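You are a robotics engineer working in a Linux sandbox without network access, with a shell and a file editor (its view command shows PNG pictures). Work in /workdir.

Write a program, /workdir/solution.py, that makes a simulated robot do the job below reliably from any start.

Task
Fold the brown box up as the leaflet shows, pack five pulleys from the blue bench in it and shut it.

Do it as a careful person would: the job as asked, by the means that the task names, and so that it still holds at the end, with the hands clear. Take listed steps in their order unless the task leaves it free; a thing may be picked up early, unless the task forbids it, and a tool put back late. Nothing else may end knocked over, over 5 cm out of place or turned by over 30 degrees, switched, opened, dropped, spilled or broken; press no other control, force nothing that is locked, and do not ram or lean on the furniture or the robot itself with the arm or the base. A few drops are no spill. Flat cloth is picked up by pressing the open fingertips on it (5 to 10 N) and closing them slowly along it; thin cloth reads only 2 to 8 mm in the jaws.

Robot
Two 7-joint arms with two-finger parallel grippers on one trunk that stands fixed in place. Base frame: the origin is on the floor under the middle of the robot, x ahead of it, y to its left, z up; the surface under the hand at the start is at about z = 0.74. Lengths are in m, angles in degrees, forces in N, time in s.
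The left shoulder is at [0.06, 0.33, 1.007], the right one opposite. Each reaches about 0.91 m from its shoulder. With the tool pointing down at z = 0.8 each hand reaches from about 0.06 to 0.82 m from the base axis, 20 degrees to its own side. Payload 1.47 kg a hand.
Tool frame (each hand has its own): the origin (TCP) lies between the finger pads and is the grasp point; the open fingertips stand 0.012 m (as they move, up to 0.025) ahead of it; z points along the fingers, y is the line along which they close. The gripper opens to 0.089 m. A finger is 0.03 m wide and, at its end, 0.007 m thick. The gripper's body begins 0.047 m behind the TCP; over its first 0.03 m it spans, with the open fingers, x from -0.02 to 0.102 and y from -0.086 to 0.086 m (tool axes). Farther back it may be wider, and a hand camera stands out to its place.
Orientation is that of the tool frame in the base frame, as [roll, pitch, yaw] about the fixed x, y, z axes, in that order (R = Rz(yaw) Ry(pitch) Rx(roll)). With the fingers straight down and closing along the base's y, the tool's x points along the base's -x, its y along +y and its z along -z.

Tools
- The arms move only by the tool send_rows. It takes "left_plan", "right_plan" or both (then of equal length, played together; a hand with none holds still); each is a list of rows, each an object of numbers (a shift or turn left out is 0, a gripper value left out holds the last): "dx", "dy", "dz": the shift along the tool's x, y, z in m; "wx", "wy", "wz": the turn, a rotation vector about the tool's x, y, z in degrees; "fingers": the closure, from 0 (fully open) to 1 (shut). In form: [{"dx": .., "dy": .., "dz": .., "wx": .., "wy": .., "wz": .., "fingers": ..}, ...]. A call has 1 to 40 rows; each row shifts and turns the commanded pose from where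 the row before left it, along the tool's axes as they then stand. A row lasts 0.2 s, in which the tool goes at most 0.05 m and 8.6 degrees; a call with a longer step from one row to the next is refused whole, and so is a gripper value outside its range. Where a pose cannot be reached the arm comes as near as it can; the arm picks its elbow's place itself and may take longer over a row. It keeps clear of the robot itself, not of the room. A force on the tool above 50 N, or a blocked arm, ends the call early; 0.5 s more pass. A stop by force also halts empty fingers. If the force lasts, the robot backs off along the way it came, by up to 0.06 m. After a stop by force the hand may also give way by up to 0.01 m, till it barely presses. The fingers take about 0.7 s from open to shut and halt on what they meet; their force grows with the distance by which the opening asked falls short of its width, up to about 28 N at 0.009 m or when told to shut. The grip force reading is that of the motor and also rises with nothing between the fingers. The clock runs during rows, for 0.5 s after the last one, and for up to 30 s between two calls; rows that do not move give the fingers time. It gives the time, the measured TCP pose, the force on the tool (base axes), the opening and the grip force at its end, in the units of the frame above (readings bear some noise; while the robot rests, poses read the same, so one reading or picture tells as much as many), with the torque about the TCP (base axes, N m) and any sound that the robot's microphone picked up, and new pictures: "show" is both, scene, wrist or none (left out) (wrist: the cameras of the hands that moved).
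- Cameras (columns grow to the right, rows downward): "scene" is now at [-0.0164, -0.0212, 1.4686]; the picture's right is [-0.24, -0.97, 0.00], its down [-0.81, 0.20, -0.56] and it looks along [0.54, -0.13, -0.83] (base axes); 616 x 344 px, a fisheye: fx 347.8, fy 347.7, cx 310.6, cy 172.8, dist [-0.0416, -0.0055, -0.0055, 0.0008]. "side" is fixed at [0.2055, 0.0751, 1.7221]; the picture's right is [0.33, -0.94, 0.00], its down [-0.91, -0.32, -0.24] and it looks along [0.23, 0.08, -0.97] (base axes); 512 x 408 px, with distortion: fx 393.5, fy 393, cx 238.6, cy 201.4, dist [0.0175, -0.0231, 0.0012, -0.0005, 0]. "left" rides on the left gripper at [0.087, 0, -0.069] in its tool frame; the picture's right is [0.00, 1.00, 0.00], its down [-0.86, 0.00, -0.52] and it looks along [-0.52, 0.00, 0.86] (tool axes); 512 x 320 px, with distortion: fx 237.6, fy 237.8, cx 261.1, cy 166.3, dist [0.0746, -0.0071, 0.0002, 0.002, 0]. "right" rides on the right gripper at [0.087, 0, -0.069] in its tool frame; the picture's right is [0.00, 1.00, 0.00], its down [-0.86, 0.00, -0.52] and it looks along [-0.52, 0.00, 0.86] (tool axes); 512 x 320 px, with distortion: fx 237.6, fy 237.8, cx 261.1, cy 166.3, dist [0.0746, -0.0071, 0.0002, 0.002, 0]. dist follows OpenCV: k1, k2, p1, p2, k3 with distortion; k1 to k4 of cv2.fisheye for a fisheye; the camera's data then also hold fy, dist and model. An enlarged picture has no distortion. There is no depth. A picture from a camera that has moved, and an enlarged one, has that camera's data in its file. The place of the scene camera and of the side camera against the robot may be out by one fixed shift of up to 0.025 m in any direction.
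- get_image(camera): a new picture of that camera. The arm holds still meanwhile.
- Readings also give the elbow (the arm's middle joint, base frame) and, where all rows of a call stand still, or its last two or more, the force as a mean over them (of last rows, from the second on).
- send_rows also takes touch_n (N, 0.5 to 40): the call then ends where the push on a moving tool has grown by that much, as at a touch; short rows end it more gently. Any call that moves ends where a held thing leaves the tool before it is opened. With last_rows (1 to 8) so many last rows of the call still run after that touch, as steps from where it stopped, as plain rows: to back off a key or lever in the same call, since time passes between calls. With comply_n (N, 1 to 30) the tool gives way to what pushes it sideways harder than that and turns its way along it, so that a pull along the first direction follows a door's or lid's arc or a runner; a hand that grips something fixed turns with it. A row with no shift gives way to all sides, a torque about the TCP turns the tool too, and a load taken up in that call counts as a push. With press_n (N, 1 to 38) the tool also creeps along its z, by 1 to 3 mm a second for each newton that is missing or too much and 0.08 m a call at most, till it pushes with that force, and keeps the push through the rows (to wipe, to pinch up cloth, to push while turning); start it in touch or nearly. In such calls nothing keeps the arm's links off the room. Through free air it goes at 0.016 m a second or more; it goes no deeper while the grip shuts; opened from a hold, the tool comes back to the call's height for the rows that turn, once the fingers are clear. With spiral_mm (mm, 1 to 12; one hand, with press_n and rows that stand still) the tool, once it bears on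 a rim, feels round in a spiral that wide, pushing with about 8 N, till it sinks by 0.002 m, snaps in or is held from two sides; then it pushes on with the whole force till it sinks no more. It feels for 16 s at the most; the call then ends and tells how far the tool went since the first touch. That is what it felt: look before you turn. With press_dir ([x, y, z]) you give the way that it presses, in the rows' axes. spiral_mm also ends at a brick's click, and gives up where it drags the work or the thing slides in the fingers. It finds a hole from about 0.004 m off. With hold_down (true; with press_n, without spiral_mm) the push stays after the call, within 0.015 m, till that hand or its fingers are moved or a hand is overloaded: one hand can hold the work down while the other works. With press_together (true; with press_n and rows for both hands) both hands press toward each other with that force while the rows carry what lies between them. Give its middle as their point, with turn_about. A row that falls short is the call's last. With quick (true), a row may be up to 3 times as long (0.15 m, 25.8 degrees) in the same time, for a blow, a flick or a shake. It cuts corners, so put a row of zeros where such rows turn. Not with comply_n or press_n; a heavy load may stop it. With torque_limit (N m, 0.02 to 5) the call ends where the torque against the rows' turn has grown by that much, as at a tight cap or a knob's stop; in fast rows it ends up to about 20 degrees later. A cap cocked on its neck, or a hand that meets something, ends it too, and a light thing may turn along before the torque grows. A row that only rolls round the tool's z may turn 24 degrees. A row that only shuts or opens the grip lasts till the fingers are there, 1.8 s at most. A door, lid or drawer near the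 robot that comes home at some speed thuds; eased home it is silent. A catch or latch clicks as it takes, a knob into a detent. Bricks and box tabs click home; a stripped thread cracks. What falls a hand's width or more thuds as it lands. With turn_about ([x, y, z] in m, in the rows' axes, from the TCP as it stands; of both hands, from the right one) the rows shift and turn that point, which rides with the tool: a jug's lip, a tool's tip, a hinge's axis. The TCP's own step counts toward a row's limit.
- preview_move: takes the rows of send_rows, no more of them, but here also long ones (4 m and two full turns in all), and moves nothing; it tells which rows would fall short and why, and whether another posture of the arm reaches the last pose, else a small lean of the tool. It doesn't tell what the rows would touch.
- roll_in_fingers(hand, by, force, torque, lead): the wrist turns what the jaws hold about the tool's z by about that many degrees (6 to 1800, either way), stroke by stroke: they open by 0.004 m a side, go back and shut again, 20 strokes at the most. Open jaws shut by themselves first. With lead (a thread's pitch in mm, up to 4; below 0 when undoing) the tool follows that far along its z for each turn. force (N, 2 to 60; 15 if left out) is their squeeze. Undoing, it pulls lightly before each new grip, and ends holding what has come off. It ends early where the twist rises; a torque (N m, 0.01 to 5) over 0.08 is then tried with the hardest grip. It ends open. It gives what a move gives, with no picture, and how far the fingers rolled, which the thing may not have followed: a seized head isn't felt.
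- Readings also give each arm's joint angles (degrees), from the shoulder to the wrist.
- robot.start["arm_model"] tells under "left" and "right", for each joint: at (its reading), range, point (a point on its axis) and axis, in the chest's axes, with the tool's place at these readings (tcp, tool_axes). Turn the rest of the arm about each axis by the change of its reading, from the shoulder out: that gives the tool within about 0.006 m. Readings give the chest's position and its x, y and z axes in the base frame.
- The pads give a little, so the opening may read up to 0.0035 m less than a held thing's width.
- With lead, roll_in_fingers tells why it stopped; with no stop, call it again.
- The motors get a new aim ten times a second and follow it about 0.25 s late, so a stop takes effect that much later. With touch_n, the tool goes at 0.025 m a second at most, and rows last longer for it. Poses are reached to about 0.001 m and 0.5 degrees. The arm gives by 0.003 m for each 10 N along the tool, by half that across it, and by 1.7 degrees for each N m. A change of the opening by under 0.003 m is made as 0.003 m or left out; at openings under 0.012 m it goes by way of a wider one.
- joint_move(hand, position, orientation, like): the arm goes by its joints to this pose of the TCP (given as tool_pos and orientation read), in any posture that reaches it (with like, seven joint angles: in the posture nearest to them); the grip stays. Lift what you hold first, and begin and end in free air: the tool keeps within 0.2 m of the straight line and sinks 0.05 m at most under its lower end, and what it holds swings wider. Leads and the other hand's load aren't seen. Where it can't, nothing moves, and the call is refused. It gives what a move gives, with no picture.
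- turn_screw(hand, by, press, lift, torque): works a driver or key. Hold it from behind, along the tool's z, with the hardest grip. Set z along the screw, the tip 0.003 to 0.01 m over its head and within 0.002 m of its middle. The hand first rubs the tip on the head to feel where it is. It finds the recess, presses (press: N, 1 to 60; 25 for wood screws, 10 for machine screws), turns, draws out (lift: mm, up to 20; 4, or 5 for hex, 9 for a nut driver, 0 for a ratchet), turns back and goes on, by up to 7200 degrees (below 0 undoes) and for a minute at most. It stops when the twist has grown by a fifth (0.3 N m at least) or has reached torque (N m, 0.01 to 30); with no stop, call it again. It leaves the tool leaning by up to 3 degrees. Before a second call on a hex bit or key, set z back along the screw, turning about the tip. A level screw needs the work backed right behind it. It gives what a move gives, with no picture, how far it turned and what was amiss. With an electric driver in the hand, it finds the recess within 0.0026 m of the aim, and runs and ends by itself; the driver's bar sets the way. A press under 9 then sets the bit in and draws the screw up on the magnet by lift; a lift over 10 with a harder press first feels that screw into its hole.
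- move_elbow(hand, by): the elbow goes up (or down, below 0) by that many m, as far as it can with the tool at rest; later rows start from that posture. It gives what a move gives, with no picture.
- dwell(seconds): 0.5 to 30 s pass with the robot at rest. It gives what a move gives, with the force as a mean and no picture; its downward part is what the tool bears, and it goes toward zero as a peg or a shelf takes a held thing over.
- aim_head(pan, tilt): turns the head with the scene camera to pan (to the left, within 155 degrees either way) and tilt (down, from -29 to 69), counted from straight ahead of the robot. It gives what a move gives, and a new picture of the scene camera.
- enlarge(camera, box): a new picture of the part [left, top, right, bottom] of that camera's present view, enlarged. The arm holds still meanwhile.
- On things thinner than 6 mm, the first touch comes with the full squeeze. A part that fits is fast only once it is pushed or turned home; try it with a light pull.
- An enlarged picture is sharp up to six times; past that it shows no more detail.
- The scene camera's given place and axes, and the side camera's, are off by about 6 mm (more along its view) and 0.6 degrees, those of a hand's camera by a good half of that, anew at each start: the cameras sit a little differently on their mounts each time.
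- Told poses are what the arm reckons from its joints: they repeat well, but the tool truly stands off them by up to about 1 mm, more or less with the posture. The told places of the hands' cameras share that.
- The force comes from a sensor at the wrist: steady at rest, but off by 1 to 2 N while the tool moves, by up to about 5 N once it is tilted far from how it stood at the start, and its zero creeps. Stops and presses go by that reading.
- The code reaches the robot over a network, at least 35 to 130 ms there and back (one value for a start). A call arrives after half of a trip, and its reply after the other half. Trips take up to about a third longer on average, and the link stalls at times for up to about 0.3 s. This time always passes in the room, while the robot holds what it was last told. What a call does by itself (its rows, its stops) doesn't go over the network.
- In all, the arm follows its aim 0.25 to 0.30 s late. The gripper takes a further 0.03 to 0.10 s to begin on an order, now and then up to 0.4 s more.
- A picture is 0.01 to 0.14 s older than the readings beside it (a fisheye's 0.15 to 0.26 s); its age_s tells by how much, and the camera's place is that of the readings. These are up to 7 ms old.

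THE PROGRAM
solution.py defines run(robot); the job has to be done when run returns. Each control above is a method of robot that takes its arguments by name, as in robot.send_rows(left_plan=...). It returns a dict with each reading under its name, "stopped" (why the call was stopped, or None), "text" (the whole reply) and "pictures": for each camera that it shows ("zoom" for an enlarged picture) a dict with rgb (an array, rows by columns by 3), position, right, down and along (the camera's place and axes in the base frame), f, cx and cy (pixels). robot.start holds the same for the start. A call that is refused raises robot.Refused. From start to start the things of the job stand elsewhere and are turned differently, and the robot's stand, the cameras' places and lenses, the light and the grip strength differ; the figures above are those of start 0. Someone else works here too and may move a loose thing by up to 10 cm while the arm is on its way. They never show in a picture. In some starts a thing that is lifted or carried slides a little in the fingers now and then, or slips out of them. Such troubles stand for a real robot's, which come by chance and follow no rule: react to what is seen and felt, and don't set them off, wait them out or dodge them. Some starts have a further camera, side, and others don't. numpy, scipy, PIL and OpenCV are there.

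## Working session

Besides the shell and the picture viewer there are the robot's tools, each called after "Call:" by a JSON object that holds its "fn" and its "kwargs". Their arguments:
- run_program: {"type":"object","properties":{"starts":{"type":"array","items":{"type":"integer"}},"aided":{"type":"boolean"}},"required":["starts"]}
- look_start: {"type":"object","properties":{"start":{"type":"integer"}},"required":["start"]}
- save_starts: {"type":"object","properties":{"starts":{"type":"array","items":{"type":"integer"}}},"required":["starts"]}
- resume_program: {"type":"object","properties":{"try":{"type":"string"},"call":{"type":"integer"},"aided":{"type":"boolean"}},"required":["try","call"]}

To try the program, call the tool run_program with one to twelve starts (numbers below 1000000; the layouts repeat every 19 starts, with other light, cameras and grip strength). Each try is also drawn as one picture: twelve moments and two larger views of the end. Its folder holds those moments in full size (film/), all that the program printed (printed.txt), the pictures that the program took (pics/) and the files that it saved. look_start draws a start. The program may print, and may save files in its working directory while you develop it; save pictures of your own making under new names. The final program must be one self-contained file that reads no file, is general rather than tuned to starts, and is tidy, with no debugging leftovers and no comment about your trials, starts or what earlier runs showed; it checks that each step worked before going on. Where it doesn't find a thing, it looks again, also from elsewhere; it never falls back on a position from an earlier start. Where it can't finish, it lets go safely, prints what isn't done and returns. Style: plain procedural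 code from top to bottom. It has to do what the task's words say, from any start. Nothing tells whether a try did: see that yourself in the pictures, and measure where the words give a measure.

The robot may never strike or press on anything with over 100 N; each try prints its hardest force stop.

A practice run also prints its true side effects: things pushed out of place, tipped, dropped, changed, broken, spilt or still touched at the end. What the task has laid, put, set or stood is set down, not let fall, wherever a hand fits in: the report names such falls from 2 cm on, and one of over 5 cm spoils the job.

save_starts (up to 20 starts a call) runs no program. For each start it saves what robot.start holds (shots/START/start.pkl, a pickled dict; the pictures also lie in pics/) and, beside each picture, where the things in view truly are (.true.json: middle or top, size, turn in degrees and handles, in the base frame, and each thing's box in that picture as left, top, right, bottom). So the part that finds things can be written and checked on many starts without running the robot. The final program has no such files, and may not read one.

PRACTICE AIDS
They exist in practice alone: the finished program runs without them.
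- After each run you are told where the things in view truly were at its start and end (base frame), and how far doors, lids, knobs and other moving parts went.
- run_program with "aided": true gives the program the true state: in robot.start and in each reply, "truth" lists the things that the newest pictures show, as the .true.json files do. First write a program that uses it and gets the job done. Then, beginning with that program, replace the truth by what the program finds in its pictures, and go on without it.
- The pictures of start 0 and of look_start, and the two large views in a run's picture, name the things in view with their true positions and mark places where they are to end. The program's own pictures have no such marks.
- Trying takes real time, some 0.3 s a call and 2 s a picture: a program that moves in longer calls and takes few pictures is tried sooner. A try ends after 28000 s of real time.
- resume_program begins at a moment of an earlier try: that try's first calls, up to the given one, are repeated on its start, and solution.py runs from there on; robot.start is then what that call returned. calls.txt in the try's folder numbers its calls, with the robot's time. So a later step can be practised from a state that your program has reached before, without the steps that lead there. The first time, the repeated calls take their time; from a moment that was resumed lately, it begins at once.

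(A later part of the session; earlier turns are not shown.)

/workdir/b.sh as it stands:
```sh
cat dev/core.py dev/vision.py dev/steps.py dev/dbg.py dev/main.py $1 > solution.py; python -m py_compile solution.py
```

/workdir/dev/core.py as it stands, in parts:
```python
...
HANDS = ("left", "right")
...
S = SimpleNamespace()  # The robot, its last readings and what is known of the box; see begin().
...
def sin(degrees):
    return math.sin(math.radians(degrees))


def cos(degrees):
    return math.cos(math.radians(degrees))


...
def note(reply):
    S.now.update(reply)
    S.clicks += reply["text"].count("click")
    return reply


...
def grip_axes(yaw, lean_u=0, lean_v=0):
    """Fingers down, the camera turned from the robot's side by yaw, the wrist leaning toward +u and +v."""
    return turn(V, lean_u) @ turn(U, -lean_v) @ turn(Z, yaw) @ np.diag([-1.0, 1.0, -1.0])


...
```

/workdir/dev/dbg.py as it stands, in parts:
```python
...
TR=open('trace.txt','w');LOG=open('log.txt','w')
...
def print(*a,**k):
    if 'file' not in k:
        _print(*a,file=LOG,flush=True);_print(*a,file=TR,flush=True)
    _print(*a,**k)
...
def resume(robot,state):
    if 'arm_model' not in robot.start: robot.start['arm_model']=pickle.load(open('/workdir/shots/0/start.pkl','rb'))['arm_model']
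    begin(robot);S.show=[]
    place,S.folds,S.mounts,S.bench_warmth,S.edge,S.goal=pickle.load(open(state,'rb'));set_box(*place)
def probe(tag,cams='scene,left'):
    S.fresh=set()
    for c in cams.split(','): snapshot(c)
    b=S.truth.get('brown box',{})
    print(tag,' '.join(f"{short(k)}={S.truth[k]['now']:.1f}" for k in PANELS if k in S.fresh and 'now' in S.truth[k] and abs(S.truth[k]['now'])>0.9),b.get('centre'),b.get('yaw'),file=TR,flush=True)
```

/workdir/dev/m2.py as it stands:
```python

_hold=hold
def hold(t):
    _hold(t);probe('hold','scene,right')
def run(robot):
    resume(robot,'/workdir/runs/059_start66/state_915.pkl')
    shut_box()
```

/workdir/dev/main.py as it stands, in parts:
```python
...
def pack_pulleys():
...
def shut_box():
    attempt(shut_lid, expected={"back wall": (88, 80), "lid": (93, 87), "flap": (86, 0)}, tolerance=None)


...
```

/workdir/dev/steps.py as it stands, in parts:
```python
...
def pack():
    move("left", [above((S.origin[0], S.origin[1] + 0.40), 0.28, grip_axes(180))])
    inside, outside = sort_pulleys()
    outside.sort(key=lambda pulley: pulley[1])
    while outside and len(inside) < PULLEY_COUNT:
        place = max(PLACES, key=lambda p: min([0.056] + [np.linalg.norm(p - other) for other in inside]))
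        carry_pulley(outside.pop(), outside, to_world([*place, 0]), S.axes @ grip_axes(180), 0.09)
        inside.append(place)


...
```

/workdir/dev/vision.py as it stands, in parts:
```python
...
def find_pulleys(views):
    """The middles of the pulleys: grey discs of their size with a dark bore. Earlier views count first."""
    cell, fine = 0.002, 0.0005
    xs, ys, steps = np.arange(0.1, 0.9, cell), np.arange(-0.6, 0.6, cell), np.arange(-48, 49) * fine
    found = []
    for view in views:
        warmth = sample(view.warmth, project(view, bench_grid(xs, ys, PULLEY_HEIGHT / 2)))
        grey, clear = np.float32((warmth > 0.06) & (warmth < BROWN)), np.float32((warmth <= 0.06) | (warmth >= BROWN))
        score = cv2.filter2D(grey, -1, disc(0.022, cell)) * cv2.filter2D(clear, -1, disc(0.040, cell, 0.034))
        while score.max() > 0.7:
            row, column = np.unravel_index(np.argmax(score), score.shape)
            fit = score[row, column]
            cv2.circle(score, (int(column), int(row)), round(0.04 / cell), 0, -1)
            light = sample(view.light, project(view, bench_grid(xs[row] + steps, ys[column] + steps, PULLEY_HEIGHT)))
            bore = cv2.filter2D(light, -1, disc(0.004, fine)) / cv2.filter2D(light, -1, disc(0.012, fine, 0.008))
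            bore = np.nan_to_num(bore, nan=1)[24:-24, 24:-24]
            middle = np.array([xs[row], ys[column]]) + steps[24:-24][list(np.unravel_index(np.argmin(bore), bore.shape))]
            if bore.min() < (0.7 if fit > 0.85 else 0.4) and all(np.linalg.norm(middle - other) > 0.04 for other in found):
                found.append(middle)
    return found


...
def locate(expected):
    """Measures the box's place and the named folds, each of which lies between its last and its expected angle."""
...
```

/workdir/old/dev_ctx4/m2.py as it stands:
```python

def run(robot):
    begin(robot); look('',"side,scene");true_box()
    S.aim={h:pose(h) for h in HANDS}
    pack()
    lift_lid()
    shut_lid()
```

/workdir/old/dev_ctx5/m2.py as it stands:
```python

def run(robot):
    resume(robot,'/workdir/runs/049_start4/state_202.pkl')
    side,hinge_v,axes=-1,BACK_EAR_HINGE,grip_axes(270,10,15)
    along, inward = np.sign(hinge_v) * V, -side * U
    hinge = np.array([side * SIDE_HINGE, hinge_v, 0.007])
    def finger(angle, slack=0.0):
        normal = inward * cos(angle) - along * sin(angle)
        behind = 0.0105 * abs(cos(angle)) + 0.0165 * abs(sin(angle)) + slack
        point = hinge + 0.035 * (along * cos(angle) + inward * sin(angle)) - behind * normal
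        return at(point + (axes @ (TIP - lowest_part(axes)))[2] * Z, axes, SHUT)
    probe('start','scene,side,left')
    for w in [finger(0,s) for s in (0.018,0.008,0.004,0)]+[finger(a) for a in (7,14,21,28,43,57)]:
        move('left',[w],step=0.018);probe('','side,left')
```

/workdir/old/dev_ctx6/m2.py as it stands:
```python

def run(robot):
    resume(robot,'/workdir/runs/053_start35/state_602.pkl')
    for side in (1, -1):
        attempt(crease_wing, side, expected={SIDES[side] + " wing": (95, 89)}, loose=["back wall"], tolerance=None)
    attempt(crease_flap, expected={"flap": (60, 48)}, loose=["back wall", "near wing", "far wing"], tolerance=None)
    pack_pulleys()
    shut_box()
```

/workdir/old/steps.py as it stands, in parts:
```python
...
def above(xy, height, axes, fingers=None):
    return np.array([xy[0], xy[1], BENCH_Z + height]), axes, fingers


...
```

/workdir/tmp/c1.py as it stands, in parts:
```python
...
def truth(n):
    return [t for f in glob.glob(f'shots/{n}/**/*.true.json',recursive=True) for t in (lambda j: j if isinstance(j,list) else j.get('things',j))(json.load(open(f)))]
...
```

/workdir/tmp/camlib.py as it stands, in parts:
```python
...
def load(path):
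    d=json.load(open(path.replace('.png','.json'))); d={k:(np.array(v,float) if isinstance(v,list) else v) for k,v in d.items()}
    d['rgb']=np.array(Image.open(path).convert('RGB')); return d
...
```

Call:
{"fn": "resume_program", "kwargs": {"try": "059_start66", "call": 496, "aided": true}}

```text
start 66: the program ran to its end; ended at 957 s after 24 calls; force stops 0; side effects: none; picture: runs/060_start66/film.png
truly, at the start (base frame, m): brown box middle [0.494, 0.332, 0.741], turned -33.0 degrees; pulley middle [0.418, -0.083, 0.749], turned -64.0 degrees; brown box inside top [0.495, 0.334, 0.743], turned -33.0 degrees; pulley middle [0.5, 0.044, 0.749], turned -42.0 degrees; pulley middle [0.591, -0.047, 0.749], turned -4.0 degrees; pulley middle [0.508, -0.101, 0.749], turned -32.0 degrees; pulley middle [0.392, 0.065, 0.749], turned -96.0 degrees; brown box left side middle [0.397, 0.396, 0.741], turned to 0.0 degrees (shut 90.0, open 0.0); brown box back wall middle [0.56, 0.433, 0.741], turned to -0.0 degrees (shut 90.0, open 0.0); brown box left back ear middle [0.463, 0.496, 0.741], turned to 0.0 degrees (shut 90.0, open 0.0); brown box front wall middle [0.428, 0.231, 0.741], turned to -0.0 degrees (shut 90.0, open 0.0); brown box right side middle [0.591, 0.269, 0.741], turned to 0.0 degrees (shut 90.0, open 0.0); brown box left front ear middle [0.33, 0.293, 0.741], turned to -0.0 degrees (shut 90.0, open 0.0); brown box right back ear middle [0.656, 0.37, 0.741], turned to 0.0 degrees (shut 90.0, open 0.0); brown box wall top middle [0.413, 0.208, 0.741], turned to -0.0 degrees (shut 90.0, open 0.0); brown box lid middle [0.623, 0.53, 0.741], turned to 0.0 degrees (shut 90.0, open 0.0)
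truly, at the end (base frame, m): brown box middle [0.447, 0.117, 0.741], turned 0.0 degrees; pulley middle [0.496, 0.08, 0.752], turned -97.0 degrees; brown box inside top [0.447, 0.119, 0.743], turned 0.0 degrees; pulley middle [0.398, 0.163, 0.752], turned -83.0 degrees; pulley middle [0.399, 0.081, 0.752], turned 15.0 degrees; pulley middle [0.447, 0.122, 0.752], turned -64.0 degrees; pulley middle [0.495, 0.164, 0.752], turned -13.0 degrees; brown box wall top middle [0.447, 0.024, 0.789], turned to 90.7 degrees (shut 90.0, open 0.0); brown box right front ear middle [0.509, 0.024, 0.766], turned to 89.6 degrees (shut 90.0, open 0.0); brown box front wall middle [0.447, 0.021, 0.766], turned to 89.4 degrees (shut 90.0, open 0.0); brown box lid flap middle [0.447, 0.032, 0.768], turned to 86.5 degrees (shut 90.0, open 0.0); brown box inner wall middle [0.447, 0.028, 0.766], turned to 88.4 degrees (shut 90.0, open 0.0); brown box right back ear middle [0.513, 0.211, 0.766], turned to 89.4 degrees (shut 90.0, open 0.0); brown box back wall middle [0.448, 0.215, 0.766], turned to 87.4 degrees (shut 90.0, open 0.0); brown box left front ear middle [0.384, 0.024, 0.765], turned to 89.6 degrees (shut 90.0, open 0.0); brown box lid middle [0.447, 0.125, 0.789], turned to 93.2 degrees (shut 90.0, open 0.0)
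truly, parts that move: brown box left side turns from 90 (shut) to 0 (open) degrees: 0 at the start, 0 to 147.1 on the way, 90.1 at the end; brown box back wall turns from 90 (shut) to 0 (open) degrees: -0 at the start, -0 to 89 on the way, 87.4 at the end; brown box left back ear turns from 90 (shut) to 0 (open) degrees: 0 at the start, -29.2 to 152.6 on the way, 89.4 at the end; brown box front wall turns from 90 (shut) to 0 (open) degrees: -0 at the start, -0.1 to 90.6 on the way, 89.4 at the end; brown box right side turns from 90 (shut) to 0 (open) degrees: 0 at the start, -0.1 to 144.8 on the way, 89.3 at the end; brown box left front ear turns from 90 (shut) to 0 (open) degrees: -0 at the start, -29.3 to 155.4 on the way, 89.6 at the end; brown box right back ear turns from 90 (shut) to 0 (open) degrees: 0 at the start, -23.9 to 152.3 on the way, 89.4 at the end; brown box wall top turns from 90 (shut) to 0 (open) degrees: -0 at the start, -0 to 97.2 on the way, 90.7 at the end
```

```bash
cd /workdir && cat runs/060_start66/trace.txt | cut -c1-200; sed -i 's/state_915/state_852/' dev/m2.py; sh b.sh dev/m2.py
```

```text
917.7 shut_lid:1060<tried:1157 l [ -0.  127.9 105.9] F[-0.3  0.4  0.3] g0 r [  87.1 -198.8  257.1] F[ 0.3  0.  -0.5] g0 
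921.2 shut_lid:1060<tried:1157 l [  0.6 127.6  35.1] F[-0.2  0.3  0.6] g0 r [  87.1 -198.8  257.1] F[ 0.3  0.1 -0.6] g0 
922.7 shut_lid:1061<tried:1157 l [  0.3 127.4  35.1] F[-0.4  0.4  0.3] g0 r [ -1.2 -79.3 159.9] F[ 0.3  0.  -0.6] g38 
926.1 shut_lid:1061<tried:1157 l [  0.4 127.4  35.1] F[-0.5  0.4  0.5] g0 r [  0.6 -79.9  89.1] F[ 0.3  0.4 -0.1] g38 
927.7 shut_lid:1062<tried:1157 l [  0.7 102.2  35. ] F[-0.2  1.6  0.4] g0 r [  0.6 -79.9  89.4] F[0.3 0.3 0. ] g38 
931.1 shut_lid:1064<tried:1157 l [  0.6 102.8  35.1] F[-0.4  4.5  0.4] g0 r [  2.5 -67.   64.9] F[ 1.4 -2.8  1. ] g39 
936.6 hold:227<hold:1264 l [  0.6 102.8  35.1] F[-0.6  4.3  0.5] g0 r [  2.4 -67.   64.8] F[ 1.2 -3.   1.1] g39 
hold fw=89.4 wt=90.7 iw=88.4 bw=86.9 lid=84.3 fl=91.1 nbe=89.4 ffe=89.6 fbe=89.4 [0.448, 0.121, 0.741] 0.0
938.2 shut_lid:1066<tried:1157 l [  0.3 101.5  35.2] F[-0.3  0.3  0.5] g0 r [  0.6 -80.3  64.6] F[0.4 0.4 0.1] g38 
939.6 shut_lid:1067<tried:1157 l [  0.1 101.6  35.2] F[-0.4  0.2  0.4] g0 r [  0.1 -72.2 110.2] F[ 0.   0.  -0.2] g0 
942.5 shut_lid:1068<tried:1157 l [  0.3 101.5  35.3] F[-0.2  0.5  0.5] g0 r [  0.3 -72.4  52.1] F[0.2 0.5 0.4] g0 
947.0 hold:227<hold:1264 l [  0.3 101.5  35.3] F[-0.3  0.6  0.4] g0 r [  0.4 -72.5  52.1] F[ 0.2  0.2 -0.1] g0 
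hold fw=89.4 wt=90.7 iw=88.4 bw=87.4 fl=86.5 nfe=89.6 nbe=89.4 ffe=89.6 fbe=89.4 [0.447, 0.117, 0.741] 0.0
948.7 shut_lid:1070<tried:1157 l [  0.3 101.5  35.2] F[-0.3  0.2  0.4] g0 r [  0.8 -71.8  72.2] F[ 0.3  0.1 -0.4] g0 
950.3 shut_lid:1071<tried:1157 l [  0.3 121.3  34.7] F[-0.3  0.2  0. ] g0 r [  1.  -71.9  72.1] F[ 0.4  0.1 -0.4] g0 
953.8 hold:227<hold:1264 l [  0.4 121.3  34.7] F[-0.3  0.2  0.3] g0 r [  1.  -71.9  72.1] F[ 0.3  0.1 -0.4] g0 
hold fw=89.4 wt=90.7 iw=88.4 bw=87.4 fl=86.5 nfe=89.6 nbe=89.4 ffe=89.6 fbe=89.4 [0.447, 0.117, 0.741] 0.0
957.2 watch:557<locate:570 l [ 86.3 219.9 256.9] F[-0.4  0.3  0.4] g0 r [  85.8 -200.8  255.4] F[ 0.4  0.3 -1. ] g0 
shut_lid cpu1 bare0.000 t957 box [447. 117.] -0.3 err [0.2 0.2] -0.3 bw=87/87 lid=91/93 fl=86/86
```

Call:
{"fn": "resume_program", "kwargs": {"try": "059_start66", "call": 470, "aided": true}}

```text
start 66: the program ran to its end; ended at 916 s after 32 calls; force stops 0; side effects: none; picture: runs/061_start66/film.png
truly, at the start (base frame, m): brown box middle [0.494, 0.332, 0.741], turned -33.0 degrees; pulley middle [0.418, -0.083, 0.749], turned -64.0 degrees; brown box inside top [0.495, 0.334, 0.743], turned -33.0 degrees; pulley middle [0.5, 0.044, 0.749], turned -42.0 degrees; pulley middle [0.591, -0.047, 0.749], turned -4.0 degrees; pulley middle [0.508, -0.101, 0.749], turned -32.0 degrees; pulley middle [0.392, 0.065, 0.749], turned -96.0 degrees; brown box left side middle [0.397, 0.396, 0.741], turned to 0.0 degrees (shut 90.0, open 0.0); brown box back wall middle [0.56, 0.433, 0.741], turned to -0.0 degrees (shut 90.0, open 0.0); brown box left back ear middle [0.463, 0.496, 0.741], turned to 0.0 degrees (shut 90.0, open 0.0); brown box front wall middle [0.428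, 0.231, 0.741], turned to -0.0 degrees (shut 90.0, open 0.0); brown box right side middle [0.591, 0.269, 0.741], turned to 0.0 degrees (shut 90.0, open 0.0); brown box left front ear middle [0.33, 0.293, 0.741], turned to -0.0 degrees (shut 90.0, open 0.0); brown box right back ear middle [0.656, 0.37, 0.741], turned to 0.0 degrees (shut 90.0, open 0.0); brown box wall top middle [0.413, 0.208, 0.741], turned to -0.0 degrees (shut 90.0, open 0.0); brown box lid middle [0.623, 0.53, 0.741], turned to 0.0 degrees (shut 90.0, open 0.0)
truly, at the end (base frame, m): brown box middle [0.448, 0.121, 0.741], turned 0.0 degrees; pulley middle [0.496, 0.083, 0.752], turned -96.0 degrees; brown box inside top [0.448, 0.123, 0.743], turned 0.0 degrees; pulley middle [0.399, 0.165, 0.752], turned -83.0 degrees; pulley middle [0.4, 0.084, 0.752], turned 15.0 degrees; pulley middle [0.448, 0.124, 0.752], turned -64.0 degrees; pulley middle [0.495, 0.167, 0.752], turned -13.0 degrees; brown box wall top middle [0.448, 0.027, 0.789], turned to 91.0 degrees (shut 90.0, open 0.0); brown box right front ear middle [0.511, 0.028, 0.766], turned to 89.6 degrees (shut 90.0, open 0.0); brown box front wall middle [0.448, 0.024, 0.766], turned to 89.4 degrees (shut 90.0, open 0.0); brown box right back ear middle [0.513, 0.214, 0.766], turned to 89.4 degrees (shut 90.0, open 0.0); brown box lid flap middle [0.448, 0.036, 0.768], turned to 86.5 degrees (shut 90.0, open 0.0); brown box inner wall middle [0.448, 0.031, 0.766], turned to 88.2 degrees (shut 90.0, open 0.0); brown box back wall middle [0.448, 0.219, 0.766], turned to 87.4 degrees (shut 90.0, open 0.0); brown box left front ear middle [0.386, 0.028, 0.765], turned to 89.6 degrees (shut 90.0, open 0.0); brown box lid middle [0.448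, 0.128, 0.789], turned to 93.2 degrees (shut 90.0, open 0.0)
truly, parts that move: brown box left side turns from 90 (shut) to 0 (open) degrees: 0 at the start, 0 to 147.1 on the way, 90.1 at the end; brown box back wall turns from 90 (shut) to 0 (open) degrees: -0 at the start, -0 to 90.5 on the way, 87.4 at the end; brown box left back ear turns from 90 (shut) to 0 (open) degrees: 0 at the start, -29.2 to 152.6 on the way, 89.4 at the end; brown box front wall turns from 90 (shut) to 0 (open) degrees: -0 at the start, -0.1 to 90.6 on the way, 89.4 at the end; brown box right side turns from 90 (shut) to 0 (open) degrees: 0 at the start, -0.1 to 144.8 on the way, 89.3 at the end; brown box left front ear turns from 90 (shut) to 0 (open) degrees: -0 at the start, -29.3 to 155.4 on the way, 89.6 at the end; brown box right back ear turns from 90 (shut) to 0 (open) degrees: 0 at the start, -23.9 to 152.3 on the way, 89.4 at the end; brown box wall top turns from 90 (shut) to 0 (open) degrees: -0 at the start, -0 to 97.2 on the way, 91 at the end
```

```bash
cd /workdir && cat runs/061_start66/trace.txt | cut -c1-200; ls runs/061_start66/pics | tail -12
```

```text
854.5 shut_lid:1050<tried:1157 l [ 85.6 221.1 255.9] F[-0.4  0.6  0.5] g0 r [   0.7 -118.    94.9] F[ 0.2  0.3 -0.2] g0 
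857.9 shut_lid:1050<tried:1157 l [ 85.6 221.  255.9] F[-0.2  0.5  0.5] g0 r [  -0.  -118.    24.9] F[ 0.6  0.3 -0.2] g0 
bare 0.0
859.2 shut_lid:1052<tried:1157 l [ 85.6 221.1 255.9] F[-0.4  0.4  0.3] g0 r [  -0.1 -102.8   25. ] F[ 0.7 -0.2 -0.7] g0 
862.0 shut_lid:1053<tried:1157 l [  1.9 350.5  81. ] F[-0.4  0.5  0.1] g0 r [  -0.5 -102.7   25. ] F[ 0.3  0.3 -0.4] g0 
865.4 shut_lid:1053<tried:1157 l [ -0.6 352.4  10.4] F[-0.2  0.6  0.4] g0 r [  -0.4 -102.6   25. ] F[ 0.2  0.3 -0.3] g0 
871.8 shut_lid:1054<tried:1157 l [ -0.3 102.  217.5] F[-0.4  1.   0. ] g0 r [  -0.4 -102.8   25. ] F[ 0.3  0.1 -0.3] g0 
875.8 shut_lid:1055<tried:1157 l [ -0.4   1.9 102.8] F[-0.1  1.4  1.1] g0 r [  -0.4 -102.8   25. ] F[ 0.4  0.2 -0.3] g0 
877.9 shut_lid:1056<tried:1157 l [ -0.4   1.  103.2] F[-0.5  0.5  1.3] g0 r [   0.5 -169.7  140.4] F[ 0.2 -0.  -0.5] g0 
879.1 shut_lid:1057<tried:1157 l [ -0.5   1.4 102.7] F[-0.3  0.5  1. ] g0 r [  0.4 -65.1 173.4] F[ 0.7 -0.6 -0.3] g38 
881.3 shut_lid:1057<tried:1157 l [ -0.5   1.1 102.5] F[-0.4  0.5  0.3] g0 r [ -0.5 -63.  134.3] F[ 1.2 -0.7  0.7] g38 
883.2 shut_lid:1058<tried:1157 l [ -0.4 128.   34.4] F[-0.3  0.7  0.4] g0 r [ -0.8 -62.7 134.4] F[ 0.1 -0.   0.4] g38 
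884.9 shut_lid:1062<tried:1157 l [ -0.2 102.3  33.9] F[-0.3  0.6  0.2] g0 r [ -0.7 -62.9 134.3] F[ 0.2 -0.   0.4] g38 
889.6 shut_lid:1064<tried:1157 l [ -0.2 104.   34.3] F[-0.6  3.8  0.3] g0 r [  0.6 -66.   64.1] F[ 1.5 -3.5  0.2] g39 
895.2 hold:227<hold:1264 l [ -0.2 104.   34.3] F[-0.6  3.9  0.1] g0 r [  0.5 -66.1  63.9] F[ 1.4 -3.5  0.2] g39 
hold fw=89.4 wt=91.0 iw=88.2 bw=86.8 lid=85.7 fl=93.6 nbe=89.4 ffe=89.6 fbe=89.3 [0.449, 0.122, 0.741] 0.0
896.7 shut_lid:1066<tried:1157 l [ -0.2 102.5  34.6] F[-0.5  1.4  2. ] g0 r [ -0.9 -78.5  64. ] F[ 0.4  0.5 -0.4] g38 
898.1 shut_lid:1067<tried:1157 l [ -0.4 102.6  34.5] F[-1.4  1.7  2.1] g0 r [ -1.2 -69.8 110.8] F[-0.6  1.3  0.3] g0 
901.0 shut_lid:1068<tried:1157 l [ -0.5 102.5  34. ] F[-0.5  0.5  0.2] g0 r [ -0.1 -71.   52.2] F[ 0.2  0.5 -0.1] g0 
905.6 hold:227<hold:1264 l [ -0.5 102.5  34.2] F[-0.4  0.5  0.4] g0 r [ -0.1 -71.1  52.2] F[ 0.1  0.4 -0.1] g0 
hold fw=89.4 wt=91.0 iw=88.2 bw=87.4 fl=86.5 nfe=89.6 nbe=89.4 ffe=89.6 fbe=89.4 [0.448, 0.121, 0.741] 0.0
907.3 shut_lid:1070<tried:1157 l [ -0.5 102.4  34.2] F[-0.2  0.4  0.3] g0 r [ -0.7 -70.8  72.4] F[ 0.4  0.3 -0.5] g0 
908.9 shut_lid:1071<tried:1157 l [  0.4 122.2  34.2] F[-0.2  0.4  0.3] g0 r [ -0.7 -70.9  72.2] F[ 0.5  0.2 -0.5] g0 
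912.5 hold:227<hold:1264 l [  0.3 122.   34.1] F[-0.2  0.3  0.4] g0 r [ -0.6 -70.9  72.2] F[ 0.5  0.2 -0.5] g0 
hold fw=89.4 wt=91.0 iw=88.2 bw=87.4 fl=86.5 nfe=89.6 nbe=89.4 ffe=89.6 fbe=89.4 [0.448, 0.121, 0.741] 0.0
915.8 watch:557<locate:570 l [ 86.9 219.2 256. ] F[-0.3  0.4  0.2] g0 r [  85.7 -198.7  256. ] F[ 0.3  0.2 -0.2] g0 
shut_lid cpu3 bare0.000 t916 box [448. 120.] 0.1 err [ 0.2 -0.4] 0.1 bw=87/87 lid=91/93 fl=86/86
547_right.json
547_right.png
551_scene.json
551_scene.png
552_right.json
552_right.png
554_scene.json
554_scene.png
555_left.json
555_left.png
556_right.json
556_right.png
```

```bash
cd /workdir && cat > dev/m2.py <<'EOF'

_move=move
def move(hand,wps,**o):
    if o.get('step')==0.004 and len(wps)==6:
        prev=(*S.aim[hand],None)
        for w in wps:
            for s in (0.5,1):
                _move(hand,[(prev[0]+s*(w[0]-prev[0]),w[1],w[2])],**o);probe('tuck','scene,right')
                f=S.truth['flap'];print('   flap',f['centre'],'wt',S.truth['wall top']['centre'],file=TR)
            prev=w
        return False
    return _move(hand,wps,**o)
def run(robot):
    resume(robot,'/workdir/runs/059_start66/state_852.pkl')
    shut_box()
EOF
sh b.sh dev/m2.py
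```

```text
(no output)
```

Call:
{"fn": "resume_program", "kwargs": {"try": "059_start66", "call": 470, "aided": true}}

```text
start 66: the program ran to its end; ended at 924 s after 61 calls; force stops 0; side effects: none; picture: runs/062_start66/film.png
truly, at the start (base frame, m): brown box middle [0.494, 0.332, 0.741], turned -33.0 degrees; pulley middle [0.418, -0.083, 0.749], turned -64.0 degrees; brown box inside top [0.495, 0.334, 0.743], turned -33.0 degrees; pulley middle [0.5, 0.044, 0.749], turned -42.0 degrees; pulley middle [0.591, -0.047, 0.749], turned -4.0 degrees; pulley middle [0.508, -0.101, 0.749], turned -32.0 degrees; pulley middle [0.392, 0.065, 0.749], turned -96.0 degrees; brown box left side middle [0.397, 0.396, 0.741], turned to 0.0 degrees (shut 90.0, open 0.0); brown box back wall middle [0.56, 0.433, 0.741], turned to -0.0 degrees (shut 90.0, open 0.0); brown box left back ear middle [0.463, 0.496, 0.741], turned to 0.0 degrees (shut 90.0, open 0.0); brown box front wall middle [0.428, 0.231, 0.741], turned to -0.0 degrees (shut 90.0, open 0.0); brown box right side middle [0.591, 0.269, 0.741], turned to 0.0 degrees (shut 90.0, open 0.0); brown box left front ear middle [0.33, 0.293, 0.741], turned to -0.0 degrees (shut 90.0, open 0.0); brown box right back ear middle [0.656, 0.37, 0.741], turned to 0.0 degrees (shut 90.0, open 0.0); brown box wall top middle [0.413, 0.208, 0.741], turned to -0.0 degrees (shut 90.0, open 0.0); brown box lid middle [0.623, 0.53, 0.741], turned to 0.0 degrees (shut 90.0, open 0.0)
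truly, at the end (base frame, m): brown box middle [0.448, 0.121, 0.741], turned 0.0 degrees; pulley middle [0.496, 0.083, 0.752], turned -96.0 degrees; brown box inside top [0.448, 0.122, 0.743], turned 0.0 degrees; pulley middle [0.399, 0.165, 0.752], turned -83.0 degrees; pulley middle [0.4, 0.084, 0.752], turned 15.0 degrees; pulley middle [0.448, 0.125, 0.752], turned -64.0 degrees; pulley middle [0.495, 0.167, 0.752], turned -13.0 degrees; brown box wall top middle [0.448, 0.027, 0.789], turned to 90.9 degrees (shut 90.0, open 0.0); brown box right back ear middle [0.513, 0.214, 0.766], turned to 89.4 degrees (shut 90.0, open 0.0); brown box front wall middle [0.448, 0.024, 0.766], turned to 89.4 degrees (shut 90.0, open 0.0); brown box lid flap middle [0.448, 0.035, 0.769], turned to 86.6 degrees (shut 90.0, open 0.0); brown box inner wall middle [0.448, 0.031, 0.766], turned to 88.2 degrees (shut 90.0, open 0.0); brown box back wall middle [0.448, 0.218, 0.766], turned to 87.4 degrees (shut 90.0, open 0.0); brown box left back ear middle [0.384, 0.214, 0.765], turned to 89.4 degrees (shut 90.0, open 0.0); brown box lid middle [0.448, 0.128, 0.789], turned to 93.0 degrees (shut 90.0, open 0.0); brown box right lid wing middle [0.535, 0.125, 0.77], turned to 90.9 degrees (shut 90.0, open 0.0)
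truly, parts that move: brown box left side turns from 90 (shut) to 0 (open) degrees: 0 at the start, 0 to 90.1 on the way, 90.1 at the end; brown box back wall turns from 90 (shut) to 0 (open) degrees: -0 at the start, -0 to 90.5 on the way, 87.4 at the end; brown box left back ear turns from 90 (shut) to 0 (open) degrees: 0 at the start, 0 to 90 on the way, 89.4 at the end; brown box front wall turns from 90 (shut) to 0 (open) degrees: -0 at the start, -0 to 89.4 on the way, 89.4 at the end; brown box right side turns from 90 (shut) to 0 (open) degrees: 0 at the start, 0 to 89.3 on the way, 89.3 at the end; brown box left front ear turns from 90 (shut) to 0 (open) degrees: -0 at the start, -0 to -0 on the way, -0 at the end; brown box right back ear turns from 90 (shut) to 0 (open) degrees: 0 at the start, 0 to 89.5 on the way, 89.4 at the end; brown box wall top turns from 90 (shut) to 0 (open) degrees: -0 at the start, -0 to 91 on the way, 90.9 at the end
```

```bash
cd /workdir && grep -A0 -E "^tuck" runs/062_start66/trace.txt | python -c "
import sys,re,math
for l in sys.stdin:
    d=dict(re.findall(r'(\w+)=([\d.-]+)',l))
    if 'lid' not in d or 'fl' not in d: print(l.strip());continue
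    bw,L,F=[math.radians(float(d[k])) for k in ('bw','lid','fl')]
    v=.0965+.048*math.cos(bw)+.183*math.cos(bw+L)+.04*math.cos(bw+L+F);z=.0015+.048*math.sin(bw)+.183*math.sin(bw+L)+.04*math.sin(bw+L+F)
    print(d['bw'],d['lid'],d['fl'],'tip clearance mm',round((v-.0015+.088)*1000,1),'z',round(z*1000,1))
"
```

```text
87.5 65.2 68.2 tip clearance mm -7.8 z 107.2
--
87.0 66.1 76.0 tip clearance mm -3.9 z 102.0
--
86.4 67.9 88.2 tip clearance mm 2.6 z 93.3
--
85.4 70.6 97.2 tip clearance mm 8.1 z 85.5
--
85.2 73.6 98.1 tip clearance mm 7.3 z 76.5
--
85.5 76.3 99.0 tip clearance mm 6.5 z 67.0
--
85.8 78.4 99.5 tip clearance mm 6.0 z 59.4
--
86.1 80.6 100.0 tip clearance mm 5.9 z 51.6
--
86.3 81.8 100.0 tip clearance mm 5.7 z 47.2
--
86.4 83.1 99.1 tip clearance mm 5.1 z 42.8
--
86.5 84.0 98.2 tip clearance mm 4.5 z 39.6
--
86.6 85.0 95.6 tip clearance mm 2.9 z 36.2
```

```bash
cd /workdir && python - <<'EOF'
import json,glob,numpy as np
P=[]
for d in sorted(glob.glob('shots/*/')):
    pts={}
    for f in glob.glob(d+'pics/*.true.json'):
        t=json.load(open(f))
        t=t if isinstance(t,list) else t.get('things',t)
        for o in t:
            if o['name']=='pulley': pts[tuple(o['centre'])]=1
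    p=np.array(list(pts))
    if len(p): print(d,len(p),p.min(0)[:2],p.max(0)[:2])
EOF
grep -n -E "pulleys|broken|calibrated" runs/059_start62/trace.txt | cut -c1-220 | head; grep -n -B8 -A4 "broken" runs/059_start69/trace.txt | cut -c1-260
```

```text
shots/0/ 5 [ 0.361 -0.148] [ 0.542 -0.007]
shots/1/ 5 [ 0.318 -0.19 ] [ 0.526 -0.03 ]
shots/10/ 5 [ 0.379 -0.191] [ 0.615 -0.023]
shots/11/ 5 [ 0.379 -0.252] [ 0.516 -0.083]
shots/12/ 5 [ 0.3   -0.163] [ 0.488 -0.07 ]
shots/13/ 5 [ 0.433 -0.21 ] [ 0.659 -0.05 ]
shots/14/ 5 [ 0.391 -0.105] [0.578 0.039]
shots/15/ 5 [ 0.39 -0.18] [ 0.63  -0.016]
shots/16/ 5 [ 0.275 -0.155] [0.542 0.047]
shots/17/ 5 [ 0.423 -0.141] [0.551 0.094]
shots/18/ 5 [ 0.455 -0.149] [0.633 0.067]
shots/2/ 5 [ 0.293 -0.21 ] [ 0.505 -0.034]
shots/3/ 5 [ 0.381 -0.206] [ 0.607 -0.046]
shots/4/ 5 [ 0.277 -0.128] [ 0.547 -0.018]
shots/5/ 5 [ 0.403 -0.162] [ 0.63  -0.045]
shots/6/ 5 [ 0.394 -0.141] [0.591 0.012]
shots/7/ 5 [ 0.376 -0.255] [ 0.599 -0.091]
shots/8/ 5 [ 0.365 -0.089] [0.633 0.039]
shots/9/ 5 [ 0.392 -0.101] [0.591 0.065]
7:pulleys 6 [[0.406, -0.157], [0.513, -0.051], [0.596, -0.155], [0.632, -0.042], [0.415, -0.062], [0.904, -0.009]] []
8:pulleys 6 [[0.406, -0.157], [0.513, -0.051], [0.596, -0.155], [0.632, -0.042], [0.415, -0.062], [0.904, -0.009]] []
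9:pulleys 6 [[0.406, -0.157], [0.513, -0.051], [0.596, -0.155], [0.632, -0.042], [0.415, -0.062], [0.904, -0.009]] []
11:clear_the_way was broken off: right hand out of reach, approached as far as the arm can: row 5 (row 5: the arm is stretched; short by 0.039 m and 2.0 degrees)
16:pulleys 5 [[0.406, -0.156], [0.513, -0.051], [0.596, -0.155], [0.632, -0.042], [0.415, -0.062]] []
17:pulleys 5 [[0.406, -0.156], [0.513, -0.051], [0.596, -0.155], [0.632, -0.042], [0.415, -0.062]] []
19:pulleys 3 [[0.599, -0.155], [0.635, -0.042], [0.516, -0.051]] []
29:pulleys 5 [[0.512, -0.051], [0.594, -0.154], [0.405, -0.155], [0.51, -0.131], [0.415, -0.062]] []
39:pulleys 3 [[0.415, -0.063], [0.509, -0.131], [0.406, -0.156]] []
50:pulleys 5 [[0.406, -0.157], [0.473, -0.215], [0.511, -0.132], [0.596, -0.155], [0.371, -0.231]] []
378-741.5 reach_for_pulley:661<carry_pulley:674 l [  6.9 399.2 255.7] F[0.5 0.6 0.3] g0 r [ 195.7 -228.2   34.8] F[-0.  -0.4  0.1] g75 
379-743.6 reach_for_pulley:662<carry_pulley:674 l [  7.  399.2 255.7] F[0.4 0.4 0.3] g0 r [ 195.3 -227.9    1.3] F[ 0.1 -0.2 -0.3] g75 
380-746.0 carry_pulley:677<pack:1031 l [  7.  399.2 255.7] F[0.4 0.5 0.2] g0 r [ 195.6 -227.9    1.6] F[-0.  -0.4 -0.1] g49 
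381-749.3 carry_pulley:680<pack:1031 l [  6.8 399.2 255.7] F[0.3 0.7 0.4] g0 r [-48.9  47.3  65.9] F[-0.  -0.4 -0.7] g49 
382-752.7 lower_pulley:668<carry_pulley:683 l [  7.  399.2 255.7] F[0.5 0.6 0.3] g0 r [-48.7  46.4   9.9] F[-0.  -0.5 -0.7] g49 
383-754.8 lower_pulley:669<carry_pulley:683 l [  7.  399.2 255.7] F[0.5 0.6 0.3] g0 r [-48.2  47.2   4.3] F[-0.2 -0.2 -0.1] g49 stopped in row 8 (right hand): the force on the tool changed by as much as was asked; the commanded pose now lies on the row's line,
384-755.8 carry_pulley:693<pack:1031 l [  7.  399.2 255.7] F[0.7 0.6 0.3] g0 r [-48.2  47.2   4.3] F[-0.  -0.4 -0.1] g60 
385-756.8 lift_hand:215<carry_pulley:694 l [  7.  399.2 255.7] F[0.5 0.7 0.2] g0 r [-48.6  47.1  54.5] F[ 0.1 -0.3 -0.2] g60 
386:pack was broken off: right hand out of reach, approached as far as the arm can: row 2 (row 2: the arm would meet the other arm; short by 0.03 m and 0.0 degrees)
387-758.2 back_off:637<tried:1152 l [  6.6 399.8 305.8] F[0.4 0.8 0.6] g0 r [-48.6  47.   54.1] F[ 0.1 -0.2 -0.2] g60 
388-760.0 back_off:637<tried:1152 l [  6.5 399.6 305.5] F[0.6 0.7 0.4] g0 r [-49.1  46.4  85.5] F[ 0.1 -0.2 -0.2] g60 
389-760.8 watch:557<locate:570 l [  6.5 399.6 305.5] F[0.7 0.7 0.3] g0 r [-49.1  46.5  85.5] F[-0.  -0.3 -0.1] g60 
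390-761.8 watch:561<locate:570 l [  6.6 399.2 225.3] F[0.6 0.6 0.3] g0 r [-49.1  46.5  85.5] F[ 0.2 -0.4 -0.2] g60 
```

```bash
cd /workdir && cat runs/059_start69/log.txt | tail -8; grep -n "get_image" runs/059_start69/calls.txt | awk '$2>690 && $2<730' | head -20; ls runs/059_start69/state_7*
```

```text
crease_wing(-1,) cpu1 bare0.000 t661 box [349. 123.] 0.9 bw=10 nwg=96
crease_flap cpu1 bare0.000 t697 box [349. 124.] 1.0 bw=10 fl=59 nwg=96 fwg=96
pack was broken off: right hand out of reach, approached as far as the arm can: row 2 (row 2: the arm would meet the other arm; short by 0.03 m and 0.0 degrees)
pack_pulleys cpu0 bare0.000 t771 box [349. 124.] 0.8
pack_pulleys cpu0 bare0.000 t812 box [349. 124.] 0.9
shut_lid cpu3 bare0.000 t877 box [349. 120.] 0.7 bw=86 lid=91 fl=86
The box is folded, packed and shut.
DONE
373:373 697.4 s get_image
374:374 697.5 s get_image
375:375 697.6 s get_image
378:378 704.0 s get_image
388:388 722.0 s get_image
runs/059_start69/state_771.pkl
```

```bash
cd /workdir && ls runs/059_start69/state_69*; python - <<'EOF'
import re
p='dev/vision.py';s=open(p).read()
s=s.replace("xs, ys, steps = np.arange(0.1, 0.9, cell)","xs, ys, steps = np.arange(0.1, 0.8, cell)")
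open(p,'w').write(s)
EOF
cat > dev/m2.py <<'EOF'

_cp=carry_pulley
def carry_pulley(*a):
    try: _cp(*a)
    finally: print('elbows',*[(S.now[h+'_elbow'],S.now[h+'_joint angles']) for h in HANDS],file=TR)
def run(robot):
    resume(robot,'/workdir/runs/059_start69/state_697.pkl')
    print('elbows',*[(S.now[h+'_elbow'],S.now[h+'_joint angles']) for h in HANDS],file=TR)
    locate({})
    pack_pulleys()
EOF
sh b.sh dev/m2.py
```

```text
runs/059_start69/state_697.pkl
```

Call:
{"fn": "resume_program", "kwargs": {"try": "059_start69", "call": 372, "aided": false}}

```text
start 69: the program ran to its end; ended at 811 s after 70 calls; force stops 0; side effects: none; picture: runs/063_start69/film.png
truly, at the start (base frame, m): brown box middle [0.373, 0.191, 0.741], turned -4.0 degrees; pulley middle [0.488, -0.07, 0.749], turned 21.0 degrees; brown box inside top [0.373, 0.193, 0.743], turned -4.0 degrees; pulley middle [0.316, -0.077, 0.749], turned -90.0 degrees; pulley middle [0.3, -0.163, 0.749], turned -88.0 degrees; pulley middle [0.388, -0.082, 0.749], turned -20.0 degrees; pulley middle [0.425, -0.161, 0.749], turned 19.0 degrees; brown box right side middle [0.488, 0.183, 0.741], turned to 0.0 degrees (shut 90.0, open 0.0); brown box back wall middle [0.38, 0.312, 0.741], turned to -0.0 degrees (shut 90.0, open 0.0); brown box front wall middle [0.365, 0.07, 0.741], turned to -0.0 degrees (shut 90.0, open 0.0); brown box right back ear middle [0.496, 0.303, 0.741], turned to 0.0 degrees (shut 90.0, open 0.0); brown box right front ear middle [0.48, 0.061, 0.741], turned to -0.0 degrees (shut 90.0, open 0.0); brown box wall top middle [0.363, 0.043, 0.741], turned to -0.0 degrees (shut 90.0, open 0.0); brown box left side middle [0.257, 0.199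, 0.741], turned to 0.0 degrees (shut 90.0, open 0.0); brown box inner wall middle [0.361, 0.016, 0.741], turned to 0.0 degrees (shut 90.0, open 0.0); brown box left back ear middle [0.265, 0.318, 0.741], turned to 0.0 degrees (shut 90.0, open 0.0)
truly, at the end (base frame, m): brown box middle [0.35, 0.126, 0.741], turned 1.0 degrees; pulley middle [0.3, 0.17, 0.752], turned 20.0 degrees; brown box inside top [0.349, 0.128, 0.743], turned 1.0 degrees; pulley middle [0.346, 0.129, 0.752], turned -49.0 degrees; pulley middle [0.396, 0.172, 0.752], turned 1.0 degrees; pulley middle [0.396, 0.088, 0.752], turned 19.0 degrees; pulley middle [0.298, 0.086, 0.752], turned -87.0 degrees; brown box right lid wing middle [0.433, 0.361, 0.786], turned to 92.2 degrees (shut 90.0, open 0.0); brown box lid flap middle [0.346, 0.457, 0.801], turned to 59.7 degrees (shut 90.0, open 0.0); brown box lid middle [0.347, 0.36, 0.767], turned to -1.1 degrees (shut 90.0, open 0.0); brown box wall top middle [0.351, 0.033, 0.79], turned to 90.2 degrees (shut 90.0, open 0.0); brown box right front ear middle [0.413, 0.033, 0.766], turned to 89.6 degrees (shut 90.0, open 0.0); brown box right back ear middle [0.413, 0.221, 0.766], turned to 87.3 degrees (shut 90.0, open 0.0); brown box front wall middle [0.351, 0.029, 0.766], turned to 89.4 degrees (shut 90.0, open 0.0); brown box left lid wing middle [0.261, 0.359, 0.786], turned to 94.6 degrees (shut 90.0, open 0.0); brown box inner wall middle [0.351, 0.036, 0.766], turned to 89.0 degrees (shut 90.0, open 0.0)
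truly, parts that move: brown box right side turns from 90 (shut) to 0 (open) degrees: 0 at the start, -0.1 to 145.9 on the way, 89.2 at the end; brown box back wall turns from 90 (shut) to 0 (open) degrees: -0 at the start, -0 to 87.4 on the way, 11.2 at the end; brown box front wall turns from 90 (shut) to 0 (open) degrees: -0 at the start, -0.3 to 90.6 on the way, 89.4 at the end; brown box right back ear turns from 90 (shut) to 0 (open) degrees: 0 at the start, -26.9 to 152 on the way, 87.3 at the end; brown box right front ear turns from 90 (shut) to 0 (open) degrees: -0 at the start, -27 to 152.5 on the way, 89.6 at the end; brown box wall top turns from 90 (shut) to 0 (open) degrees: -0 at the start, -0 to 97.3 on the way, 90.2 at the end; brown box left side turns from 90 (shut) to 0 (open) degrees: 0 at the start, 0 to 147.3 on the way, 90.3 at the end; brown box inner wall turns from 90 (shut) to 0 (open) degrees: 0 at the start, 0 to 107.2 on the way, 89 at the end
pack was broken off: right hand out of reach, approached as far as the arm can: row 2 (row 2: the arm would meet the other arm; short by 0.03 m and 0.0 degrees)
```

```bash
cd /workdir && grep -E "elbows|broken" runs/063_start69/trace.txt | cut -c1-260
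```

```text
elbows ([0.0919, 0.054, 1.1139], [91.7, 75.3, -129.6, 136.2, 61.9, 95.2, -52.7]) ([0.12, -0.4082, 1.2881], [-78.3, 23.4, 125.2, 124.2, -34.3, 65.2, 60.9])
elbows ([0.185, 0.1389, 1.198], [67.4, 55.6, -126.7, 128.7, 41.3, 91.8, -73.5]) ([0.0629, -0.1449, 1.2402], [-78.5, -31.2, 130.3, 108.1, 29.3, 54.0, 37.1])
elbows ([0.1852, 0.1388, 1.199], [67.4, 55.6, -126.7, 128.7, 41.3, 91.8, -73.5]) ([0.12, -0.1239, 1.2129], [-98.7, -37.2, 147.7, 90.8, 22.5, 58.7, 41.6])
elbows ([0.1849, 0.1388, 1.1991], [67.4, 55.6, -126.7, 128.7, 41.3, 91.8, -73.5]) ([0.0879, -0.1451, 1.238], [-91.0, -29.7, 152.2, 106.2, 17.5, 48.7, 51.8])
pack was broken off: right hand out of reach, approached as far as the arm can: row 2 (row 2: the arm would meet the other arm; short by 0.03 m and 0.0 degrees)
elbows ([-0.031, 0.328, 1.2899], [-11.7, -27.2, -18.6, 132.7, -8.6, 73.2, -25.8]) ([0.1588, -0.213, 1.262], [49.0, 20.7, 2.2, 110.4, -0.9, 49.1, 51.1])
elbows ([-0.031, 0.328, 1.2899], [-11.7, -27.2, -18.6, 132.7, -8.6, 73.2, -25.8]) ([0.1222, -0.2409, 1.2841], [50.8, 11.3, 9.3, 124.1, -2.3, 44.8, 60.4])
```

```bash
cd /workdir && python - <<'EOF'
p='dev/steps.py';s=open(p).read()
s=s.replace('''    move("left", [above((S.origin[0], S.origin[1] + 0.40), 0.28, grip_axes(180))])
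    inside''','''    move("left", [above((S.origin[0], S.origin[1] + 0.40), 0.28, grip_axes(180))])
    with suppress(S.robot.Refused):
        note(S.robot.move_elbow(hand="left", by=0.2))
    inside''')
open(p,'w').write(s)
EOF
cat > dev/m2.py <<'EOF'

_cp=carry_pulley
def carry_pulley(*a):
    print('elbows',*[(S.now[h+'_elbow'],S.now[h+'_joint angles']) for h in HANDS],S.now['text'][:300],file=TR)
    _cp(*a)
def run(robot):
    resume(robot,'/workdir/runs/059_start69/state_697.pkl')
    print('elbows',*[(S.now[h+'_elbow'],S.now[h+'_joint angles']) for h in HANDS],file=TR)
    locate({})
    pack_pulleys()
    shut_box()
    print('elbows',*[(S.now[h+'_elbow'],S.now[h+'_joint angles']) for h in HANDS],file=TR)
    for i in range(2):
        print(note(S.robot.move_elbow(hand="left", by=0.2))['text'][:400],file=TR)
    TR.flush()
EOF
sh b.sh dev/m2.py
```

```text
(no output)
```

Call:
{"fn": "resume_program", "kwargs": {"try": "059_start69", "call": 372, "aided": false}}

```text
start 69: the program ran to its end; ended at 865 s after 88 calls; force stops 0; side effects: none; picture: runs/064_start69/film.png
truly, at the start (base frame, m): brown box middle [0.373, 0.191, 0.741], turned -4.0 degrees; pulley middle [0.488, -0.07, 0.749], turned 21.0 degrees; brown box inside top [0.373, 0.193, 0.743], turned -4.0 degrees; pulley middle [0.316, -0.077, 0.749], turned -90.0 degrees; pulley middle [0.3, -0.163, 0.749], turned -88.0 degrees; pulley middle [0.388, -0.082, 0.749], turned -20.0 degrees; pulley middle [0.425, -0.161, 0.749], turned 19.0 degrees; brown box right side middle [0.488, 0.183, 0.741], turned to 0.0 degrees (shut 90.0, open 0.0); brown box back wall middle [0.38, 0.312, 0.741], turned to -0.0 degrees (shut 90.0, open 0.0); brown box front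 wall middle [0.365, 0.07, 0.741], turned to -0.0 degrees (shut 90.0, open 0.0); brown box right back ear middle [0.496, 0.303, 0.741], turned to 0.0 degrees (shut 90.0, open 0.0); brown box right front ear middle [0.48, 0.061, 0.741], turned to -0.0 degrees (shut 90.0, open 0.0); brown box wall top middle [0.363, 0.043, 0.741], turned to -0.0 degrees (shut 90.0, open 0.0); brown box left side middle [0.257, 0.199, 0.741], turned to 0.0 degrees (shut 90.0, open 0.0); brown box inner wall middle [0.361, 0.016, 0.741], turned to 0.0 degrees (shut 90.0, open 0.0); brown box left back ear middle [0.265, 0.318, 0.741], turned to 0.0 degrees (shut 90.0, open 0.0)
truly, at the end (base frame, m): brown box middle [0.349, 0.122, 0.741], turned 0.0 degrees; pulley middle [0.3, 0.167, 0.752], turned 21.0 degrees; brown box inside top [0.349, 0.123, 0.743], turned 0.0 degrees; pulley middle [0.346, 0.126, 0.752], turned -49.0 degrees; pulley middle [0.397, 0.168, 0.752], turned 1.0 degrees; pulley middle [0.396, 0.085, 0.752], turned 19.0 degrees; pulley middle [0.301, 0.082, 0.752], turned -88.0 degrees; brown box wall top middle [0.35, 0.028, 0.79], turned to 90.1 degrees (shut 90.0, open 0.0); brown box front wall middle [0.35, 0.025, 0.766], turned to 89.4 degrees (shut 90.0, open 0.0); brown box right back ear middle [0.414, 0.216, 0.766], turned to 89.4 degrees (shut 90.0, open 0.0); brown box inner wall middle [0.35, 0.032, 0.766], turned to 89.0 degrees (shut 90.0, open 0.0); brown box lid flap middle [0.35, 0.036, 0.767], turned to 86.4 degrees (shut 90.0, open 0.0); brown box back wall middle [0.349, 0.219, 0.766], turned to 87.5 degrees (shut 90.0, open 0.0); brown box lid middle [0.349, 0.129, 0.788], turned to 93.2 degrees (shut 90.0, open 0.0); brown box left back ear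 middle [0.284, 0.215, 0.765], turned to 89.8 degrees (shut 90.0, open 0.0); brown box right lid wing middle [0.436, 0.126, 0.769], turned to 92.2 degrees (shut 90.0, open 0.0)
truly, parts that move: brown box right side turns from 90 (shut) to 0 (open) degrees: 0 at the start, 0 to 89.2 on the way, 89.2 at the end; brown box back wall turns from 90 (shut) to 0 (open) degrees: -0 at the start, -0 to 90.5 on the way, 87.5 at the end; brown box front wall turns from 90 (shut) to 0 (open) degrees: -0 at the start, -0 to 89.4 on the way, 89.4 at the end; brown box right back ear turns from 90 (shut) to 0 (open) degrees: 0 at the start, 0 to 89.6 on the way, 89.4 at the end; brown box right front ear turns from 90 (shut) to 0 (open) degrees: -0 at the start, -0 to 89.6 on the way, 89.6 at the end; brown box wall top turns from 90 (shut) to 0 (open) degrees: -0 at the start, -0 to 90.2 on the way, 90.1 at the end; brown box left side turns from 90 (shut) to 0 (open) degrees: 0 at the start, 0 to 90.3 on the way, 90.3 at the end; brown box inner wall turns from 90 (shut) to 0 (open) degrees: 0 at the start, 0 to 89 on the way, 89 at the end
```

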